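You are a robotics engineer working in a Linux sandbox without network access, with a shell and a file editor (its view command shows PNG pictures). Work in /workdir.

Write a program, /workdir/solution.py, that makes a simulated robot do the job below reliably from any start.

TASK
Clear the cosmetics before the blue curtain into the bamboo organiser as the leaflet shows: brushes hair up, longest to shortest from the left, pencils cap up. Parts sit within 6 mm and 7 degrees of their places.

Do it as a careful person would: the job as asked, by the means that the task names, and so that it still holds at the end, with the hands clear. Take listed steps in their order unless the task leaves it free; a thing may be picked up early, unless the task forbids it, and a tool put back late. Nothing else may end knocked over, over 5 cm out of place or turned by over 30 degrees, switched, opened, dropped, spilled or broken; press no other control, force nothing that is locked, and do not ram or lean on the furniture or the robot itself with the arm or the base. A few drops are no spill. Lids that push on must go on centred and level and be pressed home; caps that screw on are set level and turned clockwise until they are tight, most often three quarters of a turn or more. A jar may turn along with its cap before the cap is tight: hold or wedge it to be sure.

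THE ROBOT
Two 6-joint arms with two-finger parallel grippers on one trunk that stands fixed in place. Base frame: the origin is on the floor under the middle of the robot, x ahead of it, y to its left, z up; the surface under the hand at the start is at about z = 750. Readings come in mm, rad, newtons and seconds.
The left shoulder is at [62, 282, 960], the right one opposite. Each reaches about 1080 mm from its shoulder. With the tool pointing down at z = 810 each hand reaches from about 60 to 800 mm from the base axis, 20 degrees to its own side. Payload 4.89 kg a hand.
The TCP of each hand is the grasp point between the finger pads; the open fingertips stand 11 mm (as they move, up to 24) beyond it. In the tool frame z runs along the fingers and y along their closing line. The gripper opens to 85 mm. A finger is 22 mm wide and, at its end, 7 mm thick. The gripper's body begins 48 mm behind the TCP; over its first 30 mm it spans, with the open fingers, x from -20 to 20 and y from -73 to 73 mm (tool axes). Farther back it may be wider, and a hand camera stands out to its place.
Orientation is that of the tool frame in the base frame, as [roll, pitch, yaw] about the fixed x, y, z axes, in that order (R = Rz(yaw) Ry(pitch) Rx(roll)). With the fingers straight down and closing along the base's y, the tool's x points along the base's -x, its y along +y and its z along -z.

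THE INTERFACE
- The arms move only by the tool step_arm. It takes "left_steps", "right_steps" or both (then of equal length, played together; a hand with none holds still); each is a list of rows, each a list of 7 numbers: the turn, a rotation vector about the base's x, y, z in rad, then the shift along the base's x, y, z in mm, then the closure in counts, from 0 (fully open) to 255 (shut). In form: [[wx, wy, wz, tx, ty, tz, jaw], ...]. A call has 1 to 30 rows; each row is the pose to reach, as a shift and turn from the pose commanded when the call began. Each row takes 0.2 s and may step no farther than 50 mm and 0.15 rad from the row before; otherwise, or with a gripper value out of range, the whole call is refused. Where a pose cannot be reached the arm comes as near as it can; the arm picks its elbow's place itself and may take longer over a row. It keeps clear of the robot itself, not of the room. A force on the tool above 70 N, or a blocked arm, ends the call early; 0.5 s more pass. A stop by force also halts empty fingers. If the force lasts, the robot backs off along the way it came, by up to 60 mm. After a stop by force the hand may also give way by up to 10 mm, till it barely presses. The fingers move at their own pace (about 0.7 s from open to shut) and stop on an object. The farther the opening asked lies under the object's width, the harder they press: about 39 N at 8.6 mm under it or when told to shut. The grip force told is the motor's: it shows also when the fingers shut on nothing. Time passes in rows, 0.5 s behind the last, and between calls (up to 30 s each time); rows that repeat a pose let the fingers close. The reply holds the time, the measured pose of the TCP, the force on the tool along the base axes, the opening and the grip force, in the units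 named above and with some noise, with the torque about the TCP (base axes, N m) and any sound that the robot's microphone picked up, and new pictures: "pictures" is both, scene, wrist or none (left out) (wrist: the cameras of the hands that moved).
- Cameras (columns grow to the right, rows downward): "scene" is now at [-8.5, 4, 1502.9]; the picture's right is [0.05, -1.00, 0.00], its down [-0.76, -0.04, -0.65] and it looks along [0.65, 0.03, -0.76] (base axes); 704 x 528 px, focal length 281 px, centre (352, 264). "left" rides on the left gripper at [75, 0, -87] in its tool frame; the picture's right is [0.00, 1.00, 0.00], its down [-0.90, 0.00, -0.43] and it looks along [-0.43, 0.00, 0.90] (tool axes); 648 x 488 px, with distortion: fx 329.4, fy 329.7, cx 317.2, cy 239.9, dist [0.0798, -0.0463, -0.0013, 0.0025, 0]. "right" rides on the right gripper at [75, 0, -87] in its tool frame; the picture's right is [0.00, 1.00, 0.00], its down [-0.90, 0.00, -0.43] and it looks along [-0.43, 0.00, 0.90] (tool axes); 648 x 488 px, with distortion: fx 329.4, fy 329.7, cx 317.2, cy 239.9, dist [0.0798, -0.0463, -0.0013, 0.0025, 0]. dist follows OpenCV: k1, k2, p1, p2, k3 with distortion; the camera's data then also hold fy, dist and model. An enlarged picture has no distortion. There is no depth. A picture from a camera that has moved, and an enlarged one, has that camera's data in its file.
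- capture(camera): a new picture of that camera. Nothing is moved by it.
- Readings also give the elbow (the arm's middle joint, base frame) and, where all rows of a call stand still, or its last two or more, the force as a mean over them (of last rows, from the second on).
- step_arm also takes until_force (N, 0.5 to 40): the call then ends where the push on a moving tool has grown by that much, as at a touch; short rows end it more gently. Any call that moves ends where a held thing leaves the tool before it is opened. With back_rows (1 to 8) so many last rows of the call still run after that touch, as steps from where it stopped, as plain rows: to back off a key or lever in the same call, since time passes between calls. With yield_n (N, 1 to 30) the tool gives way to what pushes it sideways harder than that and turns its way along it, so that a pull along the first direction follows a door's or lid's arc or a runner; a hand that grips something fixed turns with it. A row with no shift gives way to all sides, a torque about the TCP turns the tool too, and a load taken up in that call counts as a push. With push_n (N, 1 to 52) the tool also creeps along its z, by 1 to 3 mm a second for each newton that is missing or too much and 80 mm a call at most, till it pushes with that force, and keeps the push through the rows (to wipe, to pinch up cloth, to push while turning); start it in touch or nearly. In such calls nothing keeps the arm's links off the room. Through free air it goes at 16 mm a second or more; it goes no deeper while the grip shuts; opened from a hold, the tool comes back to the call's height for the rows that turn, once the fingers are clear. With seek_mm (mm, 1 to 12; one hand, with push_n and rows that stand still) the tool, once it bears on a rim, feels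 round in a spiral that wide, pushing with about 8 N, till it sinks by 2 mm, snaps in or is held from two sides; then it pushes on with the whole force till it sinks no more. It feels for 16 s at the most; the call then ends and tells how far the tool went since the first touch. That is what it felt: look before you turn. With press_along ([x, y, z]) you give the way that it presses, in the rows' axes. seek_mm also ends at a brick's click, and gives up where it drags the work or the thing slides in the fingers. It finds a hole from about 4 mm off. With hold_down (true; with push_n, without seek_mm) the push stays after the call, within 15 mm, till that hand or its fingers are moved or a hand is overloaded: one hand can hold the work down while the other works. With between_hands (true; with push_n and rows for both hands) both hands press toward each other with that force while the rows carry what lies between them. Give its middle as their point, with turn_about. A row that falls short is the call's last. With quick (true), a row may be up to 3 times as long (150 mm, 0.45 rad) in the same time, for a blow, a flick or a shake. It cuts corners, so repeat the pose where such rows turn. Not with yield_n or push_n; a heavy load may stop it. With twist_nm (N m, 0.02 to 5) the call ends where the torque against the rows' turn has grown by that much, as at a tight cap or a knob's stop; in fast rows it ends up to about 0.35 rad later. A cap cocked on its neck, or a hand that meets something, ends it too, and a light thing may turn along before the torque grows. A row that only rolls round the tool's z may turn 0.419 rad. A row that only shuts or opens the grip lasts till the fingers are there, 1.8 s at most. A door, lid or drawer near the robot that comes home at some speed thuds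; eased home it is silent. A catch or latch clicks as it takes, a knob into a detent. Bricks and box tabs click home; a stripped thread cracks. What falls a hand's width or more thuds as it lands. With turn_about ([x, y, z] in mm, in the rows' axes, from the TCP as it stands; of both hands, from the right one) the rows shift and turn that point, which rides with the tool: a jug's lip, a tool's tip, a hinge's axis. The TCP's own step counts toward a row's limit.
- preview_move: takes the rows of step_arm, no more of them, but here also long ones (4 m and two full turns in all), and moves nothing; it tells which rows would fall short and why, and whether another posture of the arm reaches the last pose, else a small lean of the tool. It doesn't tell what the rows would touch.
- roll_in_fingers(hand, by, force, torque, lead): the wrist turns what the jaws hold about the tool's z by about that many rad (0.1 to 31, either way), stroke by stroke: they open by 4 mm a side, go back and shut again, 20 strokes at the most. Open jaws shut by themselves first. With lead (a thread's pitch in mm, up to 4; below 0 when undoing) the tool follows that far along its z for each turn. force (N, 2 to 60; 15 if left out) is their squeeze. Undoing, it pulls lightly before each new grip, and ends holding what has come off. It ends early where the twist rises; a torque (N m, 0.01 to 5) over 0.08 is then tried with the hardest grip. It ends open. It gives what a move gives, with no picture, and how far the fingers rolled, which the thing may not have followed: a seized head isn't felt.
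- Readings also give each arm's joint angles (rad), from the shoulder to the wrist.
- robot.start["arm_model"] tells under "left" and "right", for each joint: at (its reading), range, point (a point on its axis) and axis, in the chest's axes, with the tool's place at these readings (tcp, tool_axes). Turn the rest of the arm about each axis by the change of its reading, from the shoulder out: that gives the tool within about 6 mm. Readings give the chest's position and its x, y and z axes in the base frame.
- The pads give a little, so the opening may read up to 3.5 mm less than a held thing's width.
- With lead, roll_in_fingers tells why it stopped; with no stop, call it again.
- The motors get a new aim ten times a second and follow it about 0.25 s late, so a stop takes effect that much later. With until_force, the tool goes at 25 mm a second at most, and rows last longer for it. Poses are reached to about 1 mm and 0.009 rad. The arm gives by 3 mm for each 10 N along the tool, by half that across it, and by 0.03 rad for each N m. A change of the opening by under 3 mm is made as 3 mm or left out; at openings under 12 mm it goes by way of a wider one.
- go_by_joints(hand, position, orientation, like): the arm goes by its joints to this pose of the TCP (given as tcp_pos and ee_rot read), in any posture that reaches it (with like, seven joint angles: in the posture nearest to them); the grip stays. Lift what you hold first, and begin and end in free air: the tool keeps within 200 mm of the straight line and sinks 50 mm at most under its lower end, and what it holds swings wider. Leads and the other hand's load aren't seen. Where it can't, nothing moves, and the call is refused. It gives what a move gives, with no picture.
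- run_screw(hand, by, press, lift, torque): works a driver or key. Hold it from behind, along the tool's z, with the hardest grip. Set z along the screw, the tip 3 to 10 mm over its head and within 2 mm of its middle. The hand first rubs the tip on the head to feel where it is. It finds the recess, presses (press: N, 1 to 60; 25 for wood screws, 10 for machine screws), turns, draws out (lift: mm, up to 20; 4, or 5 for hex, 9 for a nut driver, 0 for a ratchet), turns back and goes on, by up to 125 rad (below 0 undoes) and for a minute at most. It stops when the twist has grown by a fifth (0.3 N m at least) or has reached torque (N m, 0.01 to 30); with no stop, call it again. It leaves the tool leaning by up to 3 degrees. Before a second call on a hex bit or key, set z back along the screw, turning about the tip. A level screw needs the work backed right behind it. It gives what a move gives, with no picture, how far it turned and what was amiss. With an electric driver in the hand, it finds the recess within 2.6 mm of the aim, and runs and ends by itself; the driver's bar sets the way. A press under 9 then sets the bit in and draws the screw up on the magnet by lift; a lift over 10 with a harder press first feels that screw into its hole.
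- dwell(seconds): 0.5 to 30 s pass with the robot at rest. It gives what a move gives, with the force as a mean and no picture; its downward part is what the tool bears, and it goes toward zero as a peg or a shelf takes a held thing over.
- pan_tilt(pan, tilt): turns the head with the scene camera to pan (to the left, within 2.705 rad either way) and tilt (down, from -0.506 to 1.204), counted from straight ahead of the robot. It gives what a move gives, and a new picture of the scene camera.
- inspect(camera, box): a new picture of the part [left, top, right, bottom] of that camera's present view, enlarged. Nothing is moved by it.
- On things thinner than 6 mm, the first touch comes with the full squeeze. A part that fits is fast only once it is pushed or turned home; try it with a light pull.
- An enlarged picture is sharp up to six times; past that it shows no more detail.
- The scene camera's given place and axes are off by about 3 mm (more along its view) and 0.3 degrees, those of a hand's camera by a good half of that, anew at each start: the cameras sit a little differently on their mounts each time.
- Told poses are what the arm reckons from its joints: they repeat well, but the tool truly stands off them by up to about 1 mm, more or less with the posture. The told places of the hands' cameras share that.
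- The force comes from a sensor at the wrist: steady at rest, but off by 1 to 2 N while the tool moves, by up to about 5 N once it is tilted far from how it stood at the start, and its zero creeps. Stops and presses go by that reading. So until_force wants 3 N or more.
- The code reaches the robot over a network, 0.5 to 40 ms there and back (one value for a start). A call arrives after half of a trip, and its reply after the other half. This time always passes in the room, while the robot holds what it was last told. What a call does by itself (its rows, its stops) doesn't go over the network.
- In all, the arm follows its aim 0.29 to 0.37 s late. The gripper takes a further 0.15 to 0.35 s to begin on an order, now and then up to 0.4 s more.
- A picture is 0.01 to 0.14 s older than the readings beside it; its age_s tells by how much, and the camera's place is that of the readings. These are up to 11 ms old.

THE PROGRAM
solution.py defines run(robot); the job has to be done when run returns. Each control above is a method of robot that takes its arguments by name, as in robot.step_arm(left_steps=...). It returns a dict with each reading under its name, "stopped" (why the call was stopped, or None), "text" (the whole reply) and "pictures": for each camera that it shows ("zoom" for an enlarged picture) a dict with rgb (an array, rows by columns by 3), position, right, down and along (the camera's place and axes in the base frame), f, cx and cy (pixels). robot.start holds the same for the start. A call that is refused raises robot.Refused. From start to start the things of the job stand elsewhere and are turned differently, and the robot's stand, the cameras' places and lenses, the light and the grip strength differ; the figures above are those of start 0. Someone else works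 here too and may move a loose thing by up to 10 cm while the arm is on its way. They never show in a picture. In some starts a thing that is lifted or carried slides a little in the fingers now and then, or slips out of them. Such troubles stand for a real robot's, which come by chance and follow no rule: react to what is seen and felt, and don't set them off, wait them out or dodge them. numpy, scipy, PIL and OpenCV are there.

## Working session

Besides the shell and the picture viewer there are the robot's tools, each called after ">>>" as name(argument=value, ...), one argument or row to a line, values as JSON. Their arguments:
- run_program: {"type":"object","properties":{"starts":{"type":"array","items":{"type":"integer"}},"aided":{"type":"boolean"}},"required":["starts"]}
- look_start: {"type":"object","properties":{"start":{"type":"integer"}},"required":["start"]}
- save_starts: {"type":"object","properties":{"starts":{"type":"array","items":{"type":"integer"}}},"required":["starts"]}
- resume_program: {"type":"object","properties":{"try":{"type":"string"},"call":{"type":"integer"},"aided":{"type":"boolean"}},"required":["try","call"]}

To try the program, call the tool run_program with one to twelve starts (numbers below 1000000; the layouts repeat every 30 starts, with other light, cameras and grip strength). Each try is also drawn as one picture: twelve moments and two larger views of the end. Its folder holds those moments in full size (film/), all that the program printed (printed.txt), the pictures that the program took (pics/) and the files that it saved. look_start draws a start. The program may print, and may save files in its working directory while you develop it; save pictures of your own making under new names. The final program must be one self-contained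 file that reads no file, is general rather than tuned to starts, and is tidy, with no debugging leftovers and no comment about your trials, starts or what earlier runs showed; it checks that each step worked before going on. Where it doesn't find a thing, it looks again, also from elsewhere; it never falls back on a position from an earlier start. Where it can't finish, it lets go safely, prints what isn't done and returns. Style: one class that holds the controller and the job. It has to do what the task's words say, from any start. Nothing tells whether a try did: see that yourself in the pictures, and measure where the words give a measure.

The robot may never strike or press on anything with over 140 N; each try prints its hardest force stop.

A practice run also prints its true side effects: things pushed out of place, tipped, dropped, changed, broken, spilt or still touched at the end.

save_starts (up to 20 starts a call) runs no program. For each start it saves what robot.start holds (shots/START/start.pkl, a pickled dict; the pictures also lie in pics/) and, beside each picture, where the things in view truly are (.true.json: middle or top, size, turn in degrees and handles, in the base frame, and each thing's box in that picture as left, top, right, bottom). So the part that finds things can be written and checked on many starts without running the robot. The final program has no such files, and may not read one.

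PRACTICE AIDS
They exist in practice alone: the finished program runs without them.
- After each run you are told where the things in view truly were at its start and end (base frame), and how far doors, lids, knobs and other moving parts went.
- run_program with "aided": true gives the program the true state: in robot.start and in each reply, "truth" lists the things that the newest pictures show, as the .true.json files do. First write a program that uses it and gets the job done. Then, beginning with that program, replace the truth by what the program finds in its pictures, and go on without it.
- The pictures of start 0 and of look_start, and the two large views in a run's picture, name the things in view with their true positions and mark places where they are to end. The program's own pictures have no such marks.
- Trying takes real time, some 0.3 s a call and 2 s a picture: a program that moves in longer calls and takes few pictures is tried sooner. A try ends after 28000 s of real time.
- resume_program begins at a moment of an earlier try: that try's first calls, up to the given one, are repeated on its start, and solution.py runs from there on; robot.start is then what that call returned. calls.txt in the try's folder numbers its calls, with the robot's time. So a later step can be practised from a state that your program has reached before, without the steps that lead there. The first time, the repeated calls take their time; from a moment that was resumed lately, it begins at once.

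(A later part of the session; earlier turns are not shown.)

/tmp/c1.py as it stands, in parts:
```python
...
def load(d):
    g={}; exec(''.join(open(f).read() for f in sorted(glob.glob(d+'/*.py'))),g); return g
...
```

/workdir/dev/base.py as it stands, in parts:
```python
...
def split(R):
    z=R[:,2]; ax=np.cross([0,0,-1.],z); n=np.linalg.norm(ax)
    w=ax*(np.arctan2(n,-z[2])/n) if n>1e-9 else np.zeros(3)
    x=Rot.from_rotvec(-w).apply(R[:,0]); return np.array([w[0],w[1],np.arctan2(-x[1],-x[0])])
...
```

>>> run_program(
  starts=[255,256,257,258,259,260,261,262,263,264,265,266],
)

```text
start 255: the program ran to its end; ended at 1007 s after 539 calls; force stops 0; side effects: none; picture: runs/046_start255/film.png
truly, at the start (base frame, mm): bamboo organiser middle [563.0, 417.0, 783.0], turned -90.0 degrees; face cream jar middle [710.0, -26.0, 770.0], turned -76.0 degrees; cleansing balm jar middle [705.0, -100.0, 767.0], turned -95.0 degrees; face powder jar middle [559.0, -344.0, 769.0], turned 22.0 degrees; foundation bottle middle [692.0, 32.0, 777.0], turned -84.0 degrees; toner bottle middle [693.0, -309.0, 827.0], turned 177.0 degrees; lotion pump bottle middle [668.0, -392.0, 822.0], turned 1.0 degrees; lip balm middle [599.0, 85.0, 757.0], turned -174.0 degrees; eyeliner pen middle [525.0, -25.0, 754.0], turned -48.0 degrees; eyebrow pencil middle [632.0, 212.0, 755.0], turned 58.0 degrees; lip liner middle [571.0, 40.0, 754.0], turned -173.0 degrees; powder brush middle [618.0, -51.0, 757.0], turned 120.0 degrees; eyeliner brush middle [604.0, 133.0, 753.0], turned -37.0 degrees; eyebrow brush middle [649.0, 69.0, 756.0], turned -85.0 degrees; blush brush middle [618.0, -201.0, 757.0], turned 155.0 degrees; lip brush middle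 [595.0, -217.0, 753.0], turned 153.0 degrees
truly, at the end (base frame, mm): bamboo organiser middle [563.0, 417.0, 783.0], turned -90.0 degrees; face cream jar middle [512.0, 538.0, 776.0], turned -5.0 degrees; cleansing balm jar middle [513.0, 447.0, 773.0], turned -61.0 degrees; face powder jar middle [513.0, 359.0, 775.0], turned 63.0 degrees; foundation bottle middle [513.0, 284.0, 783.0], turned -90.0 degrees; toner bottle middle [613.0, 551.0, 833.0], turned -93.0 degrees; lotion pump bottle middle [616.0, 481.0, 828.0], turned -87.0 degrees; lip balm middle [589.0, 411.0, 792.0], turned -179.0 degrees; eyeliner pen middle [590.0, 362.0, 806.0], turned -169.0 degrees; powder brush middle [644.0, 423.0, 847.0], turned -180.0 degrees; eyeliner brush middle [641.0, 387.0, 842.0], turned -170.0 degrees; eyebrow brush middle [640.0, 359.0, 841.0], turned -140.0 degrees; blush brush middle [641.0, 329.0, 837.0], turned -150.0 degrees; lip brush middle [643.0, 297.0, 831.0], turned -140.0 degrees; eyeshadow brush middle [641.0, 267.0, 821.0], turned -169.0 degrees; toner cap middle [613.0, 551.0, 909.0], turned -93.0 degrees
All is in the organiser.

start 256: the program ran to its end; ended at 1001 s after 533 calls; force stops 0; side effects: none; picture: runs/046_start256/film.png
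truly, at the start (base frame, mm): bamboo organiser middle [658.0, 417.0, 783.0], turned -90.0 degrees; face cream jar middle [796.0, -20.0, 770.0], turned -70.0 degrees; cleansing balm jar middle [798.0, -94.0, 767.0], turned -90.0 degrees; face powder jar middle [776.0, -166.0, 769.0], turned -100.0 degrees; foundation bottle middle [792.0, 32.0, 777.0], turned -84.0 degrees; toner bottle middle [784.0, -361.0, 827.0], turned -178.0 degrees; lotion pump bottle middle [705.0, -341.0, 822.0], turned -59.0 degrees; lip balm middle [614.0, 125.0, 757.0], turned 170.0 degrees; eyeliner pen middle [628.0, -149.0, 754.0], turned -17.0 degrees; eyebrow pencil middle [740.0, 210.0, 755.0], turned 68.0 degrees; lip liner middle [671.0, 40.0, 754.0], turned -173.0 degrees; powder brush middle [695.0, -63.0, 757.0], turned 114.0 degrees; eyeliner brush middle [704.0, 133.0, 753.0], turned -37.0 degrees; eyebrow brush middle [749.0, 69.0, 756.0], turned -85.0 degrees; blush brush middle [781.0, -229.0, 757.0], turned 160.0 degrees; lip brush middle [665.0, -245.0, 753.0], turned 160.0 degrees
truly, at the end (base frame, mm): bamboo organiser middle [658.0, 417.0, 783.0], turned -90.0 degrees; face cream jar middle [607.0, 539.0, 776.0], turned -10.0 degrees; cleansing balm jar middle [606.0, 447.0, 773.0], turned -91.0 degrees; face powder jar middle [608.0, 362.0, 775.0], turned -59.0 degrees; foundation bottle middle [609.0, 284.0, 783.0], turned -90.0 degrees; toner bottle middle [708.0, 552.0, 833.0], turned -97.0 degrees; lotion pump bottle middle [709.0, 483.0, 828.0], turned -88.0 degrees; lip balm middle [683.0, 413.0, 792.0], turned -180.0 degrees; eyeliner pen middle [683.0, 363.0, 806.0], turned -179.0 degrees; powder brush middle [738.0, 425.0, 847.0], turned -180.0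 degrees; eyeliner brush middle [738.0, 391.0, 842.0], turned -179.0 degrees; eyebrow brush middle [735.0, 360.0, 841.0], turned -180.0 degrees; blush brush middle [735.0, 330.0, 837.0], turned -140.0 degrees; lip brush middle [734.0, 294.0, 831.0], turned -149.0 degrees; eyeshadow brush middle [734.0, 265.0, 820.0], turned -170.0 degrees; toner cap middle [708.0, 552.0, 909.0], turned -97.0 degrees
All is in the organiser.

start 257: the program ran to its end; ended at 971 s after 537 calls; force stops 0; side effects: none; picture: runs/046_start257/film.png
truly, at the start (base frame, mm): bamboo organiser middle [662.0, 465.0, 783.0], turned -90.0 degrees; face cream jar middle [796.0, 30.0, 770.0], turned -70.0 degrees; cleansing balm jar middle [798.0, -44.0, 767.0], turned -90.0 degrees; face powder jar middle [776.0, -116.0, 769.0], turned -100.0 degrees; foundation bottle middle [792.0, 82.0, 777.0], turned -84.0 degrees; toner bottle middle [699.0, -269.0, 827.0], turned 27.0 degrees; lotion pump bottle middle [821.0, -286.0, 822.0], turned -74.0 degrees; lip balm middle [699.0, 135.0, 757.0], turned -174.0 degrees; eyeliner pen middle [601.0, -20.0, 754.0], turned -38.0 degrees; eyebrow pencil middle [745.0, 264.0, 755.0], turned 63.0 degrees; lip liner middle [671.0, 90.0, 754.0], turned -173.0 degrees; powder brush middle [687.0, -20.0, 757.0], turned 113.0 degrees; eyeliner brush middle [704.0, 183.0, 753.0], turned -37.0 degrees; eyebrow brush middle [749.0, 119.0, 756.0], turned -85.0 degrees; blush brush middle [781.0, -179.0, 757.0], turned 160.0 degrees; lip brush middle [704.0, -174.0, 753.0], turned 161.0 degrees
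truly, at the end (base frame, mm): bamboo organiser middle [662.0, 465.0, 783.0], turned -90.0 degrees; face cream jar middle [611.0, 586.0, 776.0], turned -10.0 degrees; cleansing balm jar middle [612.0, 494.0, 773.0], turned -160.0 degrees; face powder jar middle [611.0, 408.0, 775.0], turned -139.0 degrees; foundation bottle middle [612.0, 332.0, 783.0], turned -90.0 degrees; toner bottle middle [715.0, 599.0, 833.0], turned 77.0 degrees; lotion pump bottle middle [715.0, 528.0, 828.0], turned -88.0 degrees; lip balm middle [687.0, 460.0, 792.0], turned -179.0 degrees; eyeliner pen middle [688.0, 409.0, 806.0], turned 179.0 degrees; powder brush middle [743.0, 470.0, 847.0], turned 180.0 degrees; eyeliner brush middle [737.0, 442.0, 842.0], turned -160.0 degrees; eyebrow brush middle [739.0, 406.0, 841.0], turned -180.0 degrees; blush brush middle [738.0, 375.0, 837.0], turned -139.0 degrees; lip brush middle [742.0, 344.0, 831.0], turned -149.0 degrees; eyeshadow brush middle [741.0, 315.0, 821.0], turned -170.0 degrees; lotion pump middle [716.0, 528.0, 913.0], slid to -0.0 (shut 0.0, open 9.0)
truly, parts that move: lotion pump slides from 0 (shut) to 9 (open) mm: -0 at the start, -0 to -0 on the way, -0 at the end
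All is in the organiser.

start 258: the program ran to its end; ended at 1141 s after 613 calls; force stops 0; side effects: none; picture: runs/046_start258/film.png
truly, at the start (base frame, mm): bamboo organiser middle [562.0, 265.0, 783.0], turned -90.0 degrees; face cream jar middle [472.0, 11.0, 770.0], turned -94.0 degrees; cleansing balm jar middle [698.0, -243.0, 767.0], turned -90.0 degrees; face powder jar middle [676.0, -316.0, 769.0], turned -100.0 degrees; foundation bottle middle [730.0, -161.0, 777.0], turned -81.0 degrees; toner bottle middle [740.0, -490.0, 827.0], turned -29.0 degrees; lotion pump bottle middle [559.0, -480.0, 822.0], turned 101.0 degrees; lip balm middle [599.0, -65.0, 757.0], turned -174.0 degrees; eyeliner pen middle [537.0, -175.0, 754.0], turned -40.0 degrees; eyebrow pencil middle [632.0, 63.0, 755.0], turned 60.0 degrees; lip liner middle [571.0, -110.0, 754.0], turned -173.0 degrees; powder brush middle [618.0, -200.0, 757.0], turned 120.0 degrees; eyeliner brush middle [604.0, -17.0, 753.0], turned -37.0 degrees; eyebrow brush middle [649.0, -81.0, 756.0], turned -85.0 degrees; blush brush middle [687.0, -380.0, 757.0], turned 169.0 degrees; lip brush middle [549.0, -370.0, 753.0], turned 141.0 degrees
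truly, at the end (base frame, mm): bamboo organiser middle [562.0, 265.0, 783.0], turned -90.0 degrees; face cream jar middle [512.0, 387.0, 776.0], turned -84.0 degrees; cleansing balm jar middle [512.0, 296.0, 773.0], turned 4.0 degrees; face powder jar middle [512.0, 209.0, 775.0], turned -20.0 degrees; foundation bottle middle [512.0, 133.0, 783.0], turned -90.0 degrees; toner bottle middle [614.0, 400.0, 833.0], turned 22.0 degrees; lotion pump bottle middle [616.0, 330.0, 828.0], turned -91.0 degrees; lip balm middle [588.0, 260.0, 792.0], turned 180.0 degrees; eyeliner pen middle [589.0, 211.0, 806.0], turned -179.0 degrees; powder brush middle [643.0, 271.0, 847.0], turned 180.0 degrees; eyeliner brush middle [643.0, 239.0, 842.0], turned -170.0 degrees; eyebrow brush middle [639.0, 207.0, 841.0], turned 180.0 degrees; blush brush middle [640.0, 178.0, 837.0], turned -160.0 degrees; lip brush middle [636.0, 144.0, 831.0], turned -161.0 degrees; eyeshadow brush middle [636.0, 115.0, 820.0], turned 180.0 degrees; toner cap middle [614.0, 400.0, 909.0], turned 22.0 degrees
All is in the organiser.

start 259: the program ran to its end; ended at 1034 s after 573 calls; force stops 0; side effects: none; picture: runs/046_start259/film.png
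truly, at the start (base frame, mm): bamboo organiser middle [712.0, 365.0, 783.0], turned -90.0 degrees; face cream jar middle [846.0, -70.0, 770.0], turned -70.0 degrees; cleansing balm jar middle [848.0, -144.0, 767.0], turned -90.0 degrees; face powder jar middle [826.0, -216.0, 769.0], turned -100.0 degrees; foundation bottle middle [842.0, -18.0, 777.0], turned -84.0 degrees; toner bottle middle [793.0, -389.0, 827.0], turned 107.0 degrees; lotion pump bottle middle [697.0, -365.0, 822.0], turned -16.0 degrees; lip balm middle [659.0, 145.0, 757.0], turned -178.0 degrees; eyeliner pen middle [664.0, -161.0, 754.0], turned -55.0 degrees; eyebrow pencil middle [782.0, 162.0, 755.0], turned 58.0 degrees; lip liner middle [721.0, -10.0, 754.0], turned -173.0 degrees; powder brush middle [732.0, -114.0, 757.0], turned 109.0 degrees; eyeliner brush middle [754.0, 83.0, 753.0], turned -37.0 degrees; eyebrow brush middle [799.0, 19.0, 756.0], turned -85.0 degrees; blush brush middle [840.0, -286.0, 757.0], turned 158.0 degrees; lip brush middle [727.0, -270.0, 753.0], turned 145.0 degrees
truly, at the end (base frame, mm): bamboo organiser middle [712.0, 365.0, 783.0], turned -90.0 degrees; face cream jar middle [661.0, 487.0, 776.0], turned 0.0 degrees; cleansing balm jar middle [661.0, 394.0, 773.0], turned 8.0 degrees; face powder jar middle [660.0, 308.0, 775.0], turned -49.0 degrees; foundation bottle middle [662.0, 232.0, 783.0], turned -90.0 degrees; toner bottle middle [764.0, 499.0, 833.0], turned -174.0 degrees; lotion pump bottle middle [764.0, 428.0, 828.0], turned -87.0 degrees; lip balm middle [739.0, 360.0, 792.0], turned 180.0 degrees; eyeliner pen middle [739.0, 309.0, 806.0], turned 179.0 degrees; powder brush middle [794.0, 370.0, 847.0], turned 180.0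 degrees; eyeliner brush middle [793.0, 338.0, 842.0], turned -171.0 degrees; eyebrow brush middle [790.0, 306.0, 841.0], turned -180.0 degrees; blush brush middle [790.0, 276.0, 837.0], turned -150.0 degrees; lip brush middle [788.0, 242.0, 831.0], turned -151.0 degrees; eyeshadow brush middle [790.0, 213.0, 821.0], turned -170.0 degrees; face cream jar lid middle [661.0, 487.0, 799.0], turned 0.0 degrees
All is in the organiser.

start 260: the program ran to its end; ended at 908 s after 506 calls; force stops 0; side effects: none; picture: runs/046_start260/film.png
truly, at the start (base frame, mm): bamboo organiser middle [562.0, 365.0, 783.0], turned -90.0 degrees; face cream jar middle [696.0, -70.0, 770.0], turned -70.0 degrees; cleansing balm jar middle [698.0, -144.0, 767.0], turned -90.0 degrees; face powder jar middle [676.0, -216.0, 769.0], turned -100.0 degrees; foundation bottle middle [692.0, -18.0, 777.0], turned -84.0 degrees; toner bottle middle [719.0, -374.0, 827.0], turned -53.0 degrees; lotion pump bottle middle [569.0, -383.0, 822.0], turned 158.0 degrees; lip balm middle [599.0, 35.0, 757.0], turned -174.0 degrees; eyeliner pen middle [567.0, -169.0, 754.0], turned -18.0 degrees; eyebrow pencil middle [665.0, 161.0, 755.0], turned 82.0 degrees; lip liner middle [553.0, -12.0, 754.0], turned -176.0 degrees; powder brush middle [618.0, -101.0, 757.0], turned 120.0 degrees; eyeliner brush middle [604.0, 83.0, 753.0], turned -37.0 degrees; eyebrow brush middle [649.0, 19.0, 756.0], turned -85.0 degrees; blush brush middle [664.0, -274.0, 757.0], turned 165.0 degrees; lip brush middle [554.0, -285.0, 753.0], turned 153.0 degrees
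truly, at the end (base frame, mm): bamboo organiser middle [562.0, 365.0, 783.0], turned -90.0 degrees; face cream jar middle [513.0, 488.0, 776.0], turned 0.0 degrees; cleansing balm jar middle [513.0, 396.0, 773.0], turned -150.0 degrees; face powder jar middle [512.0, 310.0, 775.0], turned -60.0 degrees; foundation bottle middle [511.0, 234.0, 783.0], turned -90.0 degrees; toner bottle middle [615.0, 500.0, 833.0], turned 18.0 degrees; lotion pump bottle middle [615.0, 430.0, 828.0], turned -90.0 degrees; lip balm middle [587.0, 361.0, 792.0], turned 179.0 degrees; eyeliner pen middle [588.0, 312.0, 806.0], turned 179.0 degrees; powder brush middle [644.0, 371.0, 847.0], turned 180.0 degrees; eyeliner brush middle [642.0, 339.0, 842.0], turned -170.0 degrees; eyebrow brush middle [639.0, 307.0, 841.0], turned 179.0 degrees; blush brush middle [638.0, 277.0, 837.0], turned -150.0 degrees; lip brush middle [636.0, 243.0, 831.0], turned -150.0 degrees; eyeshadow brush middle [640.0, 215.0, 821.0], turned 179.0 degrees; toner cap middle [615.0, 500.0, 909.0], turned 18.0 degrees
All is in the organiser.

start 261: the program ran to its end; ended at 1144 s after 602 calls; force stops 0; side effects: none; picture: runs/046_start261/film.png
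truly, at the start (base frame, mm): bamboo organiser middle [662.0, 365.0, 783.0], turned -90.0 degrees; face cream jar middle [807.0, -84.0, 770.0], turned -70.0 degrees; cleansing balm jar middle [640.0, -394.0, 767.0], turned 31.0 degrees; face powder jar middle [783.0, -216.0, 769.0], turned -94.0 degrees; foundation bottle middle [792.0, -18.0, 777.0], turned -84.0 degrees; toner bottle middle [825.0, -433.0, 827.0], turned -54.0 degrees; lotion pump bottle middle [831.0, -339.0, 822.0], turned -90.0 degrees; lip balm middle [699.0, 35.0, 757.0], turned -174.0 degrees; eyeliner pen middle [623.0, -146.0, 754.0], turned -20.0 degrees; eyebrow pencil middle [768.0, 162.0, 755.0], turned 65.0 degrees; lip liner middle [602.0, -11.0, 754.0], turned -178.0 degrees; powder brush middle [702.0, -105.0, 757.0], turned 113.0 degrees; eyeliner brush middle [704.0, 83.0, 753.0], turned -37.0 degrees; eyebrow brush middle [749.0, 19.0, 756.0], turned -85.0 degrees; blush brush middle [781.0, -279.0, 757.0], turned 160.0 degrees; lip brush middle [689.0, -277.0, 753.0], turned 147.0 degrees
truly, at the end (base frame, mm): bamboo organiser middle [662.0, 365.0, 783.0], turned -90.0 degrees; face cream jar middle [612.0, 488.0, 776.0], turned -19.0 degrees; cleansing balm jar middle [613.0, 397.0, 773.0], turned 98.0 degrees; face powder jar middle [611.0, 309.0, 775.0], turned -25.0 degrees; foundation bottle middle [611.0, 234.0, 783.0], turned -90.0 degrees; toner bottle middle [714.0, 498.0, 833.0], turned -24.0 degrees; lotion pump bottle middle [714.0, 430.0, 828.0], turned -87.0 degrees; lip balm middle [687.0, 361.0, 792.0], turned -89.0 degrees; eyeliner pen middle [687.0, 311.0, 806.0], turned -179.0 degrees; powder brush middle [744.0, 370.0, 847.0], turned 180.0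 degrees; eyeliner brush middle [743.0, 339.0, 842.0], turned -160.0 degrees; eyebrow brush middle [738.0, 307.0, 841.0], turned 180.0 degrees; blush brush middle [738.0, 276.0, 837.0], turned -150.0 degrees; lip brush middle [742.0, 245.0, 831.0], turned -150.0 degrees; eyeshadow brush middle [737.0, 212.0, 820.0], turned -169.0 degrees; toner cap middle [714.0, 498.0, 909.0], turned -24.0 degrees
All is in the organiser.

start 262: the program ran to its end; ended at 1043 s after 555 calls; force stops 0; side effects: none; picture: runs/046_start262/film.png
truly, at the start (base frame, mm): bamboo organiser middle [562.0, 315.0, 783.0], turned -90.0 degrees; face cream jar middle [480.0, 81.0, 770.0], turned 171.0 degrees; cleansing balm jar middle [698.0, -194.0, 767.0], turned -90.0 degrees; face powder jar middle [676.0, -266.0, 769.0], turned -100.0 degrees; foundation bottle middle [728.0, -98.0, 777.0], turned -88.0 degrees; toner bottle middle [639.0, -414.0, 827.0], turned -99.0 degrees; lotion pump bottle middle [514.0, -437.0, 822.0], turned 33.0 degrees; lip balm middle [599.0, -15.0, 757.0], turned -174.0 degrees; eyeliner pen middle [519.0, -184.0, 754.0], turned -36.0 degrees; eyebrow pencil middle [663.0, 106.0, 755.0], turned 77.0 degrees; lip liner middle [571.0, -60.0, 754.0], turned -173.0 degrees; powder brush middle [597.0, -164.0, 757.0], turned 111.0 degrees; eyeliner brush middle [604.0, 33.0, 753.0], turned -37.0 degrees; eyebrow brush middle [649.0, -31.0, 756.0], turned -85.0 degrees; blush brush middle [681.0, -329.0, 757.0], turned 160.0 degrees; lip brush middle [550.0, -342.0, 753.0], turned 169.0 degrees
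truly, at the end (base frame, mm): bamboo organiser middle [562.0, 315.0, 783.0], turned -90.0 degrees; face cream jar middle [512.0, 437.0, 776.0], turned -179.0 degrees; cleansing balm jar middle [512.0, 345.0, 773.0], turned -90.0 degrees; face powder jar middle [512.0, 258.0, 775.0], turned -60.0 degrees; foundation bottle middle [512.0, 183.0, 783.0], turned -90.0 degrees; toner bottle middle [616.0, 450.0, 833.0], turned 1.0 degrees; lotion pump bottle middle [614.0, 380.0, 828.0], turned -87.0 degrees; lip balm middle [588.0, 310.0, 792.0], turned 179.0 degrees; eyeliner pen middle [588.0, 261.0, 806.0], turned 179.0 degrees; powder brush middle [644.0, 320.0, 847.0], turned 180.0 degrees; eyeliner brush middle [642.0, 288.0, 842.0], turned -171.0 degrees; eyebrow brush middle [639.0, 258.0, 841.0], turned -180.0 degrees; blush brush middle [640.0, 226.0, 837.0], turned -150.0 degrees; lip brush middle [636.0, 193.0, 831.0], turned -151.0 degrees; eyeshadow brush middle [641.0, 164.0, 821.0], turned -170.0 degrees; toner cap middle [616.0, 450.0, 909.0], turned 1.0 degrees
All is in the organiser.

start 263: the program ran to its end; ended at 1100 s after 603 calls; force stops 0; side effects: none; picture: runs/046_start263/film.png
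truly, at the start (base frame, mm): bamboo organiser middle [662.0, 365.0, 783.0], turned -90.0 degrees; face cream jar middle [796.0, -70.0, 770.0], turned -70.0 degrees; cleansing balm jar middle [798.0, -144.0, 767.0], turned -90.0 degrees; face powder jar middle [776.0, -216.0, 769.0], turned -100.0 degrees; foundation bottle middle [792.0, -18.0, 777.0], turned -84.0 degrees; toner bottle middle [759.0, -419.0, 827.0], turned -64.0 degrees; lotion pump bottle middle [623.0, -365.0, 822.0], turned 118.0 degrees; lip balm middle [617.0, 71.0, 757.0], turned -150.0 degrees; eyeliner pen middle [611.0, -170.0, 754.0], turned -25.0 degrees; eyebrow pencil middle [732.0, 162.0, 755.0], turned 58.0 degrees; lip liner middle [658.0, -6.0, 754.0], turned -178.0 degrees; powder brush middle [677.0, -108.0, 757.0], turned 104.0 degrees; eyeliner brush middle [704.0, 83.0, 753.0], turned -37.0 degrees; eyebrow brush middle [749.0, 19.0, 756.0], turned -85.0 degrees; blush brush middle [778.0, -311.0, 757.0], turned -179.0 degrees; lip brush middle [631.0, -264.0, 753.0], turned 150.0 degrees
truly, at the end (base frame, mm): bamboo organiser middle [662.0, 365.0, 783.0], turned -90.0 degrees; face cream jar middle [611.0, 487.0, 776.0], turned -11.0 degrees; cleansing balm jar middle [613.0, 395.0, 773.0], turned 3.0 degrees; face powder jar middle [613.0, 308.0, 775.0], turned -40.0 degrees; foundation bottle middle [612.0, 232.0, 783.0], turned -90.0 degrees; toner bottle middle [716.0, 498.0, 833.0], turned -20.0 degrees; lotion pump bottle middle [716.0, 430.0, 828.0], turned -90.0 degrees; lip balm middle [690.0, 360.0, 792.0], turned 180.0 degrees; eyeliner pen middle [688.0, 311.0, 806.0], turned -179.0 degrees; eyebrow pencil middle [689.0, 251.0, 795.0], turned 180.0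 degrees; lip liner middle [688.0, 227.0, 798.0], turned -90.0 degrees; powder brush middle [744.0, 371.0, 847.0], turned 180.0 degrees; eyeliner brush middle [742.0, 339.0, 842.0], turned -169.0 degrees; eyebrow brush middle [740.0, 307.0, 841.0], turned 180.0 degrees; blush brush middle [740.0, 276.0, 837.0], turned -150.0 degrees; lip brush middle [736.0, 242.0, 831.0], turned -139.0 degrees
truly, parts that move: lotion pump slides from 0 (shut) to 9 (open) mm: -0 at the start, -0 to -0 on the way, -0 at the end
All is in the organiser.

start 264: the program ran to its end; ended at 1001 s after 542 calls; force stops 0; side effects: none; picture: runs/046_start264/film.png
truly, at the start (base frame, mm): bamboo organiser middle [512.0, 265.0, 783.0], turned -90.0 degrees; face cream jar middle [646.0, -170.0, 770.0], turned -70.0 degrees; cleansing balm jar middle [648.0, -243.0, 767.0], turned -90.0 degrees; face powder jar middle [626.0, -316.0, 769.0], turned -100.0 degrees; foundation bottle middle [642.0, -117.0, 777.0], turned -84.0 degrees; toner bottle middle [495.0, -494.0, 827.0], turned 36.0 degrees; lotion pump bottle middle [621.0, -462.0, 822.0], turned 179.0 degrees; lip balm middle [549.0, -65.0, 757.0], turned -174.0 degrees; eyeliner pen middle [508.0, -266.0, 754.0], turned -34.0 degrees; eyebrow pencil middle [582.0, 62.0, 755.0], turned 58.0 degrees; lip liner middle [521.0, -110.0, 754.0], turned -173.0 degrees; powder brush middle [568.0, -200.0, 757.0], turned 120.0 degrees; eyeliner brush middle [554.0, -17.0, 753.0], turned -37.0 degrees; eyebrow brush middle [599.0, -81.0, 756.0], turned -85.0 degrees; blush brush middle [631.0, -378.0, 757.0], turned 160.0 degrees; lip brush middle [552.0, -377.0, 753.0], turned 156.0 degrees
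truly, at the end (base frame, mm): bamboo organiser middle [512.0, 265.0, 783.0], turned -90.0 degrees; face cream jar middle [461.0, 387.0, 776.0], turned 0.0 degrees; cleansing balm jar middle [463.0, 297.0, 773.0], turned -50.0 degrees; face powder jar middle [462.0, 209.0, 775.0], turned -60.0 degrees; foundation bottle middle [463.0, 133.0, 783.0], turned -90.0 degrees; toner bottle middle [564.0, 399.0, 833.0], turned 127.0 degrees; lotion pump bottle middle [562.0, 330.0, 828.0], turned -90.0 degrees; lip balm middle [537.0, 261.0, 792.0], turned -179.0 degrees; eyeliner pen middle [538.0, 210.0, 806.0], turned 180.0 degrees; eyebrow pencil middle [537.0, 151.0, 795.0], turned -179.0 degrees; lip liner middle [537.0, 127.0, 798.0], turned -91.0 degrees; powder brush middle [593.0, 271.0, 847.0], turned 180.0 degrees; eyeliner brush middle [587.0, 242.0, 842.0], turned -171.0 degrees; eyebrow brush middle [589.0, 208.0, 841.0], turned -180.0 degrees; blush brush middle [588.0, 177.0, 837.0], turned -159.0 degrees; lip brush middle [592.0, 146.0, 831.0], turned -100.0 degrees
All is in the organiser.

start 265: the program ran to its end; ended at 951 s after 524 calls; force stops 0; side effects: none; picture: runs/046_start265/film.png
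truly, at the start (base frame, mm): bamboo organiser middle [512.0, 415.0, 783.0], turned -90.0 degrees; face cream jar middle [646.0, -20.0, 770.0], turned -70.0 degrees; cleansing balm jar middle [648.0, -94.0, 767.0], turned -90.0 degrees; face powder jar middle [626.0, -166.0, 769.0], turned -100.0 degrees; foundation bottle middle [642.0, 32.0, 777.0], turned -84.0 degrees; toner bottle middle [588.0, -311.0, 827.0], turned 6.0 degrees; lotion pump bottle middle [490.0, -316.0, 822.0], turned -37.0 degrees; lip balm middle [549.0, 85.0, 757.0], turned -174.0 degrees; eyeliner pen middle [466.0, -131.0, 754.0], turned -36.0 degrees; eyebrow pencil middle [631.0, 219.0, 755.0], turned 72.0 degrees; lip liner middle [521.0, 40.0, 754.0], turned -173.0 degrees; powder brush middle [533.0, -75.0, 757.0], turned 112.0 degrees; eyeliner brush middle [554.0, 133.0, 753.0], turned -37.0 degrees; eyebrow brush middle [599.0, 69.0, 756.0], turned -85.0 degrees; blush brush middle [614.0, -223.0, 757.0], turned 165.0 degrees; lip brush middle [545.0, -217.0, 753.0], turned 154.0 degrees
truly, at the end (base frame, mm): bamboo organiser middle [512.0, 415.0, 783.0], turned -90.0 degrees; face cream jar middle [460.0, 536.0, 776.0], turned -10.0 degrees; cleansing balm jar middle [462.0, 445.0, 773.0], turned -80.0 degrees; face powder jar middle [462.0, 358.0, 775.0], turned -139.0 degrees; foundation bottle middle [463.0, 282.0, 783.0], turned -90.0 degrees; toner bottle middle [562.0, 550.0, 833.0], turned 146.0 degrees; lotion pump bottle middle [564.0, 480.0, 828.0], turned -86.0 degrees; lip balm middle [539.0, 410.0, 792.0], turned 90.0 degrees; eyeliner pen middle [537.0, 360.0, 806.0], turned -125.0 degrees; eyebrow pencil middle [537.0, 300.0, 795.0], turned -160.0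 degrees; lip liner middle [537.0, 278.0, 798.0], turned -149.0 degrees; powder brush middle [594.0, 421.0, 847.0], turned -170.0 degrees; eyeliner brush middle [593.0, 388.0, 842.0], turned -170.0 degrees; eyebrow brush middle [588.0, 357.0, 841.0], turned -170.0 degrees; blush brush middle [588.0, 325.0, 837.0], turned -150.0 degrees; lip brush middle [592.0, 293.0, 831.0], turned -150.0 degrees
All is in the organiser.

start 266: the program ran to its end; ended at 1101 s after 604 calls; force stops 0; side effects: none; picture: runs/046_start266/film.png
truly, at the start (base frame, mm): bamboo organiser middle [712.0, 315.0, 783.0], turned -90.0 degrees; face cream jar middle [845.0, -120.0, 770.0], turned -70.0 degrees; cleansing balm jar middle [848.0, -194.0, 767.0], turned -90.0 degrees; face powder jar middle [826.0, -266.0, 769.0], turned -100.0 degrees; foundation bottle middle [842.0, -68.0, 777.0], turned -84.0 degrees; toner bottle middle [869.0, -428.0, 827.0], turned -130.0 degrees; lotion pump bottle middle [722.0, -432.0, 822.0], turned -138.0 degrees; lip balm middle [749.0, -15.0, 757.0], turned -174.0 degrees; eyeliner pen middle [663.0, -203.0, 754.0], turned -47.0 degrees; eyebrow pencil middle [782.0, 112.0, 755.0], turned 58.0 degrees; lip liner middle [721.0, -60.0, 754.0], turned -173.0 degrees; powder brush middle [743.0, -155.0, 757.0], turned 116.0 degrees; eyeliner brush middle [754.0, 33.0, 753.0], turned -37.0 degrees; eyebrow brush middle [799.0, -31.0, 756.0], turned -85.0 degrees; blush brush middle [832.0, -333.0, 757.0], turned 163.0 degrees; lip brush middle [705.0, -316.0, 753.0], turned 146.0 degrees
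truly, at the end (base frame, mm): bamboo organiser middle [712.0, 315.0, 783.0], turned -90.0 degrees; face cream jar middle [662.0, 438.0, 776.0], turned -1.0 degrees; cleansing balm jar middle [664.0, 346.0, 773.0], turned 3.0 degrees; face powder jar middle [661.0, 258.0, 775.0], turned -40.0 degrees; foundation bottle middle [662.0, 183.0, 783.0], turned -91.0 degrees; toner bottle middle [766.0, 450.0, 833.0], turned -80.0 degrees; lotion pump bottle middle [765.0, 380.0, 828.0], turned -89.0 degrees; lip balm middle [738.0, 310.0, 792.0], turned 179.0 degrees; eyeliner pen middle [738.0, 261.0, 806.0], turned -180.0 degrees; powder brush middle [793.0, 321.0, 847.0], turned -180.0 degrees; eyeliner brush middle [793.0, 289.0, 842.0], turned -170.0 degrees; eyebrow brush middle [789.0, 257.0, 841.0], turned 179.0 degrees; blush brush middle [789.0, 226.0, 837.0], turned -150.0 degrees; lip brush middle [788.0, 191.0, 831.0], turned -150.0 degrees; eyeshadow brush middle [787.0, 163.0, 820.0], turned -171.0 degrees; face cream jar lid middle [662.0, 438.0, 799.0], turned -1.0 degrees
All is in the organiser.
```

```bash
cd /workdir; cat > dev/m14.py <<'E'
import glob,os,sys,json,cv2,numpy as np
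ims=[]
for d in sorted(glob.glob(f'/workdir/runs/{sys.argv[1]}_*')):
    fs=sorted(glob.glob(d+'/pics/*_left.png'),key=lambda f:int(os.path.basename(f).split('_')[0]))
    im=cv2.imread(fs[-1]); 
    # first check stand
    for f in fs[-3:]:
        j=json.load(open(f[:-4]+'.json'))
        if abs(j['along'][1])<0.05 and j['position'][2]>960: im=cv2.imread(f)
    im=cv2.rotate(im,cv2.ROTATE_180)[90:470,40:610]; im=cv2.resize(im,(480,320),interpolation=cv2.INTER_AREA); cv2.putText(im,d[-3:],(4,18),0,.6,(0,255,255),2); ims.append(im)
while len(ims)%4: ims.append(0*ims[0])
cv2.imwrite('/workdir/pics/a.png',np.vstack([np.hstack(ims[i:i+4]) for i in range(0,len(ims),4)]))
E
python3 dev/m14.py 046
```

```text
(no output)
```

View /workdir/pics/a.png

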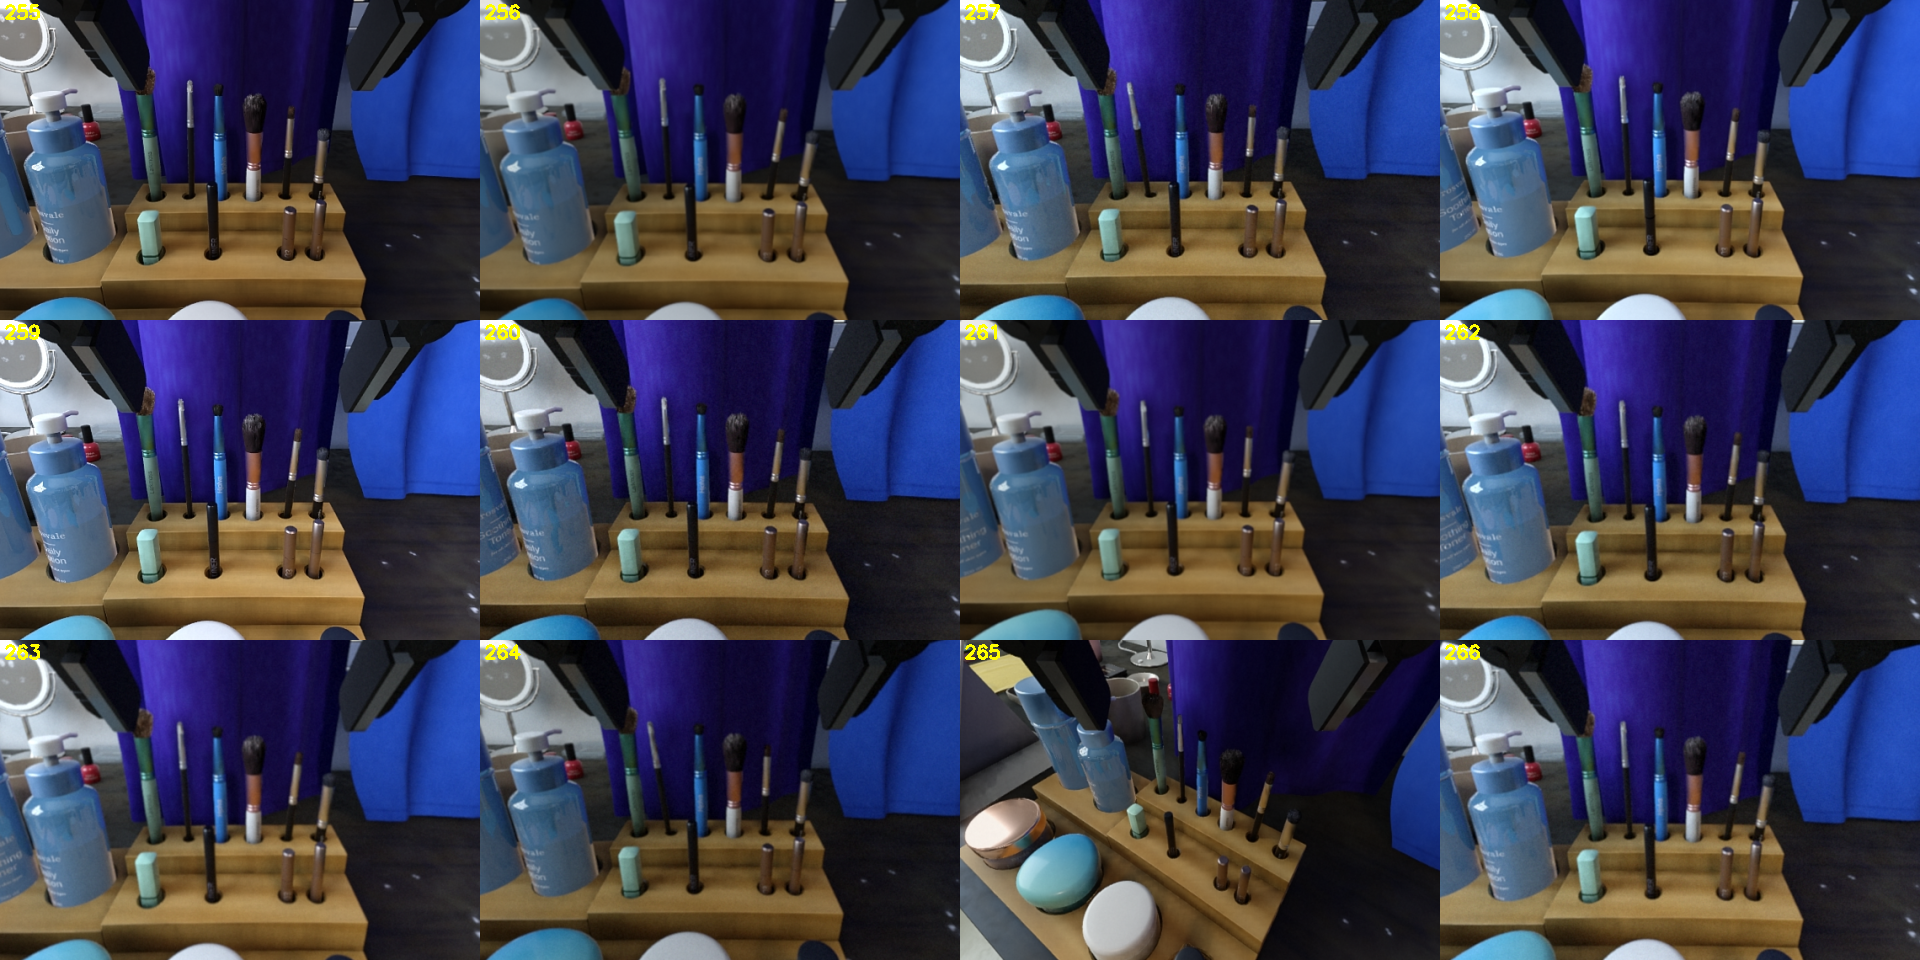

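```bash
cd /workdir; ls -la solution.py; wc -l solution.py; awk 'length>100' solution.py | wc -l; python3 -m py_compile solution.py && echo compiles; ls runs | tail -15; diff -r src /tmp/src_046 && echo "src same"; cat dev/build.sh; grep -n "open(\|pickle\|np.load\|imread\|imwrite\|truth\|np.save" solution.py; grep -n "^class \|^def \|^import\|^from" solution.py
```

```text
-rw-r--r-- 1 agent agent 103774 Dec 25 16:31 solution.py
2093 solution.py
0
compiles
043_start8
044_start251
045_start251
046_start255
046_start256
046_start257
046_start258
046_start259
046_start260
046_start261
046_start262
046_start263
046_start264
046_start265
046_start266
src same
#!/bin/bash
# build.sh [extra files]: solution.py = src parts + extras
cd /workdir; cat src/*.py "$@" > solution.py; python3 -m py_compile solution.py
8:import itertools
9:from collections import Counter, namedtuple
10:from types import SimpleNamespace
12:import cv2
13:import numpy as np
14:from scipy.optimize import least_squares
15:from scipy.sparse import coo_matrix, csgraph
16:from scipy.spatial import cKDTree
17:from scipy.spatial.transform import Rotation
165:def unit(v):
169:def wrap(angle):
173:def pose(place=(0, 0, 0), turn=(0, 0, 0)):
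181:def spin(angle):
185:def flat_poses(rows):
193:def shifted(matrix, by):
199:def carry(matrix, points):
205:def near(poses, other, distance, angle):
211:def tilt_of(at):
215:def tool_pose(place, yaw, tilt=0.0):
220:def radius_at(thing, s):
226:def resting_pose(thing, x, y, yaw):
236:def middle(thing, at=None):
240:def heading(thing, at):
245:def surroundings(thing, at):
253:def project(view, points):
266:def sample(image, pixels):
274:def make_view(picture):
288:def remounted(view, mount):
294:def hide(view, points):
303:def hide_thing(view, thing, at):
307:def hide_organiser(view, site):
312:def hide_hand(view, tool, gap):
321:def section(thing, radius):
332:def mesh(thing):
348:def outline(thing, eye):
372:def edge_scores(view, thing, poses):
390:def fit_outline(view, thing, pose_of, *stages):
410:class Thing:
430:def tint_maps(view, grid):
455:def probes(thing):
494:def blend(scores, sizes):
501:def search_table(view, maps, thing, grid):
544:def scan_table(views, thing, grid):
559:def skin(view, thing, at, along, radius):
567:def ferrule_shift(view, thing, at, reach):
577:def ferrule_width(view, thing, at):
587:def fit_resting(view, thing, at, span, any_turn=True):
614:def fit_leaning(view, thing, at, way=None):
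631:def fit_held(view, thing, tool):
653:def overlap(thing, at, other, other_at):
661:def reversed_pose(thing, at):
666:def candidates(view, maps, thing, grid):
677:def identify(views, group, grid):
693:def cap_evidence(view, thing, at):
707:def nozzle_turn(view, thing, at):
724:def turned_right(view, thing, at):
739:def find_bamboo(view):
759:def organiser_edges(eye):
779:def match_edges(view, site, reach):
800:def fit_organiser(views, site, site_spread, mount_spread, reaches):
833:def organiser_corners(site):
840:def fingertip(gap):
845:def fill(low, high, radius):
855:def hand_balls(gap):
870:def hand_solids(tool, gap):
877:def shoulder(side):
881:def arm_balls(side, tools):
909:def thing_balls(thing):
927:def solid(at, low, high, corner=0.0, margin=0.0):
935:def thing_solids(thing, at, margin=1.0):
952:def organiser_solids(at):
956:def room_solids(at, leeway):
968:def slack(balls, solids, enough=20.0):
990:def placed_balls(poses, balls):
995:def clearance(side, tools, gap, solids, load=None, lifts=(0,), enough=20.0):
1010:def to_state(tool):
1016:def to_tools(states):
1024:def overhead(side, state, height):
1032:def crossings(side, ends, tilts):
1044:def safest_way(ends, lifts, power, risk_of):
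1068:def trace(states, step, turn):
1082:def girth(thing):
1087:def opening(thing, tight=False):
1092:def look_height(thing):
1097:def carry_height(thing):
1102:def drawn_back(thing, tools):
1107:def grip_options(thing, at, to_stand):
1146:def drag_options(thing, away):
1161:class Tidier:
2092:def run(robot):
```

```bash
cd /workdir; for d in runs/046_*; do echo "== $d"; ls $d | tr '\n' ' '; echo; wc -l < $d/calls.txt; cat $d/printed.txt | head -20; done 2>&1 | head -120
```

```text
== runs/046_start255
calls.txt film film.png pics printed.txt solution.py 
539
All is in the organiser.
== runs/046_start256
calls.txt film film.png pics printed.txt solution.py 
533
All is in the organiser.
== runs/046_start257
calls.txt film film.png pics printed.txt solution.py 
537
All is in the organiser.
== runs/046_start258
calls.txt film film.png pics printed.txt solution.py 
613
All is in the organiser.
== runs/046_start259
calls.txt film film.png pics printed.txt solution.py 
573
All is in the organiser.
== runs/046_start260
calls.txt film film.png pics printed.txt solution.py 
506
All is in the organiser.
== runs/046_start261
calls.txt film film.png pics printed.txt solution.py 
602
All is in the organiser.
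== runs/046_start262
calls.txt film film.png pics printed.txt solution.py 
555
All is in the organiser.
== runs/046_start263
calls.txt film film.png pics printed.txt solution.py 
603
All is in the organiser.
== runs/046_start264
calls.txt film film.png pics printed.txt solution.py 
542
All is in the organiser.
== runs/046_start265
calls.txt film film.png pics printed.txt solution.py 
524
All is in the organiser.
== runs/046_start266
calls.txt film film.png pics printed.txt solution.py 
604
All is in the organiser.
```

```bash
cd /workdir; for d in runs/046_*; do cmp $d/solution.py solution.py; done; head -30 runs/046_start258/calls.txt | cut -c1-260; echo; for d in runs/046_*; do echo "== $d"; grep -i -n "stop\|slip\|left the\|leav\|thud\|refus" $d/calls.txt | cut -c1-220 | head -30; done | head -150
```

```text
1 2.3 s step_arm
2 4.8 s step_arm
3 6.9 s step_arm
4 10.2 s step_arm
5 11.2 s pan_tilt
6 11.4 s inspect
7 14.8 s step_arm
8 14.9 s capture
9 14.9 s inspect
10 18.2 s step_arm
11 18.2 s capture
12 18.3 s inspect
13 21.2 s step_arm
14 21.2 s capture
15 21.2 s inspect
16 25.1 s step_arm
17 25.2 s capture
18 25.2 s inspect
19 29.3 s step_arm
20 29.3 s inspect
21 33.9 s step_arm
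22 34.0 s capture
23 34.0 s inspect
24 36.5 s step_arm
25 36.5 s capture
26 36.6 s inspect
27 41.3 s step_arm
28 41.3 s capture
29 41.3 s inspect
30 41.4 s inspect

== runs/046_start255
== runs/046_start256
== runs/046_start257
== runs/046_start258
== runs/046_start259
== runs/046_start260
== runs/046_start261
== runs/046_start262
== runs/046_start263
== runs/046_start264
== runs/046_start265
== runs/046_start266
```

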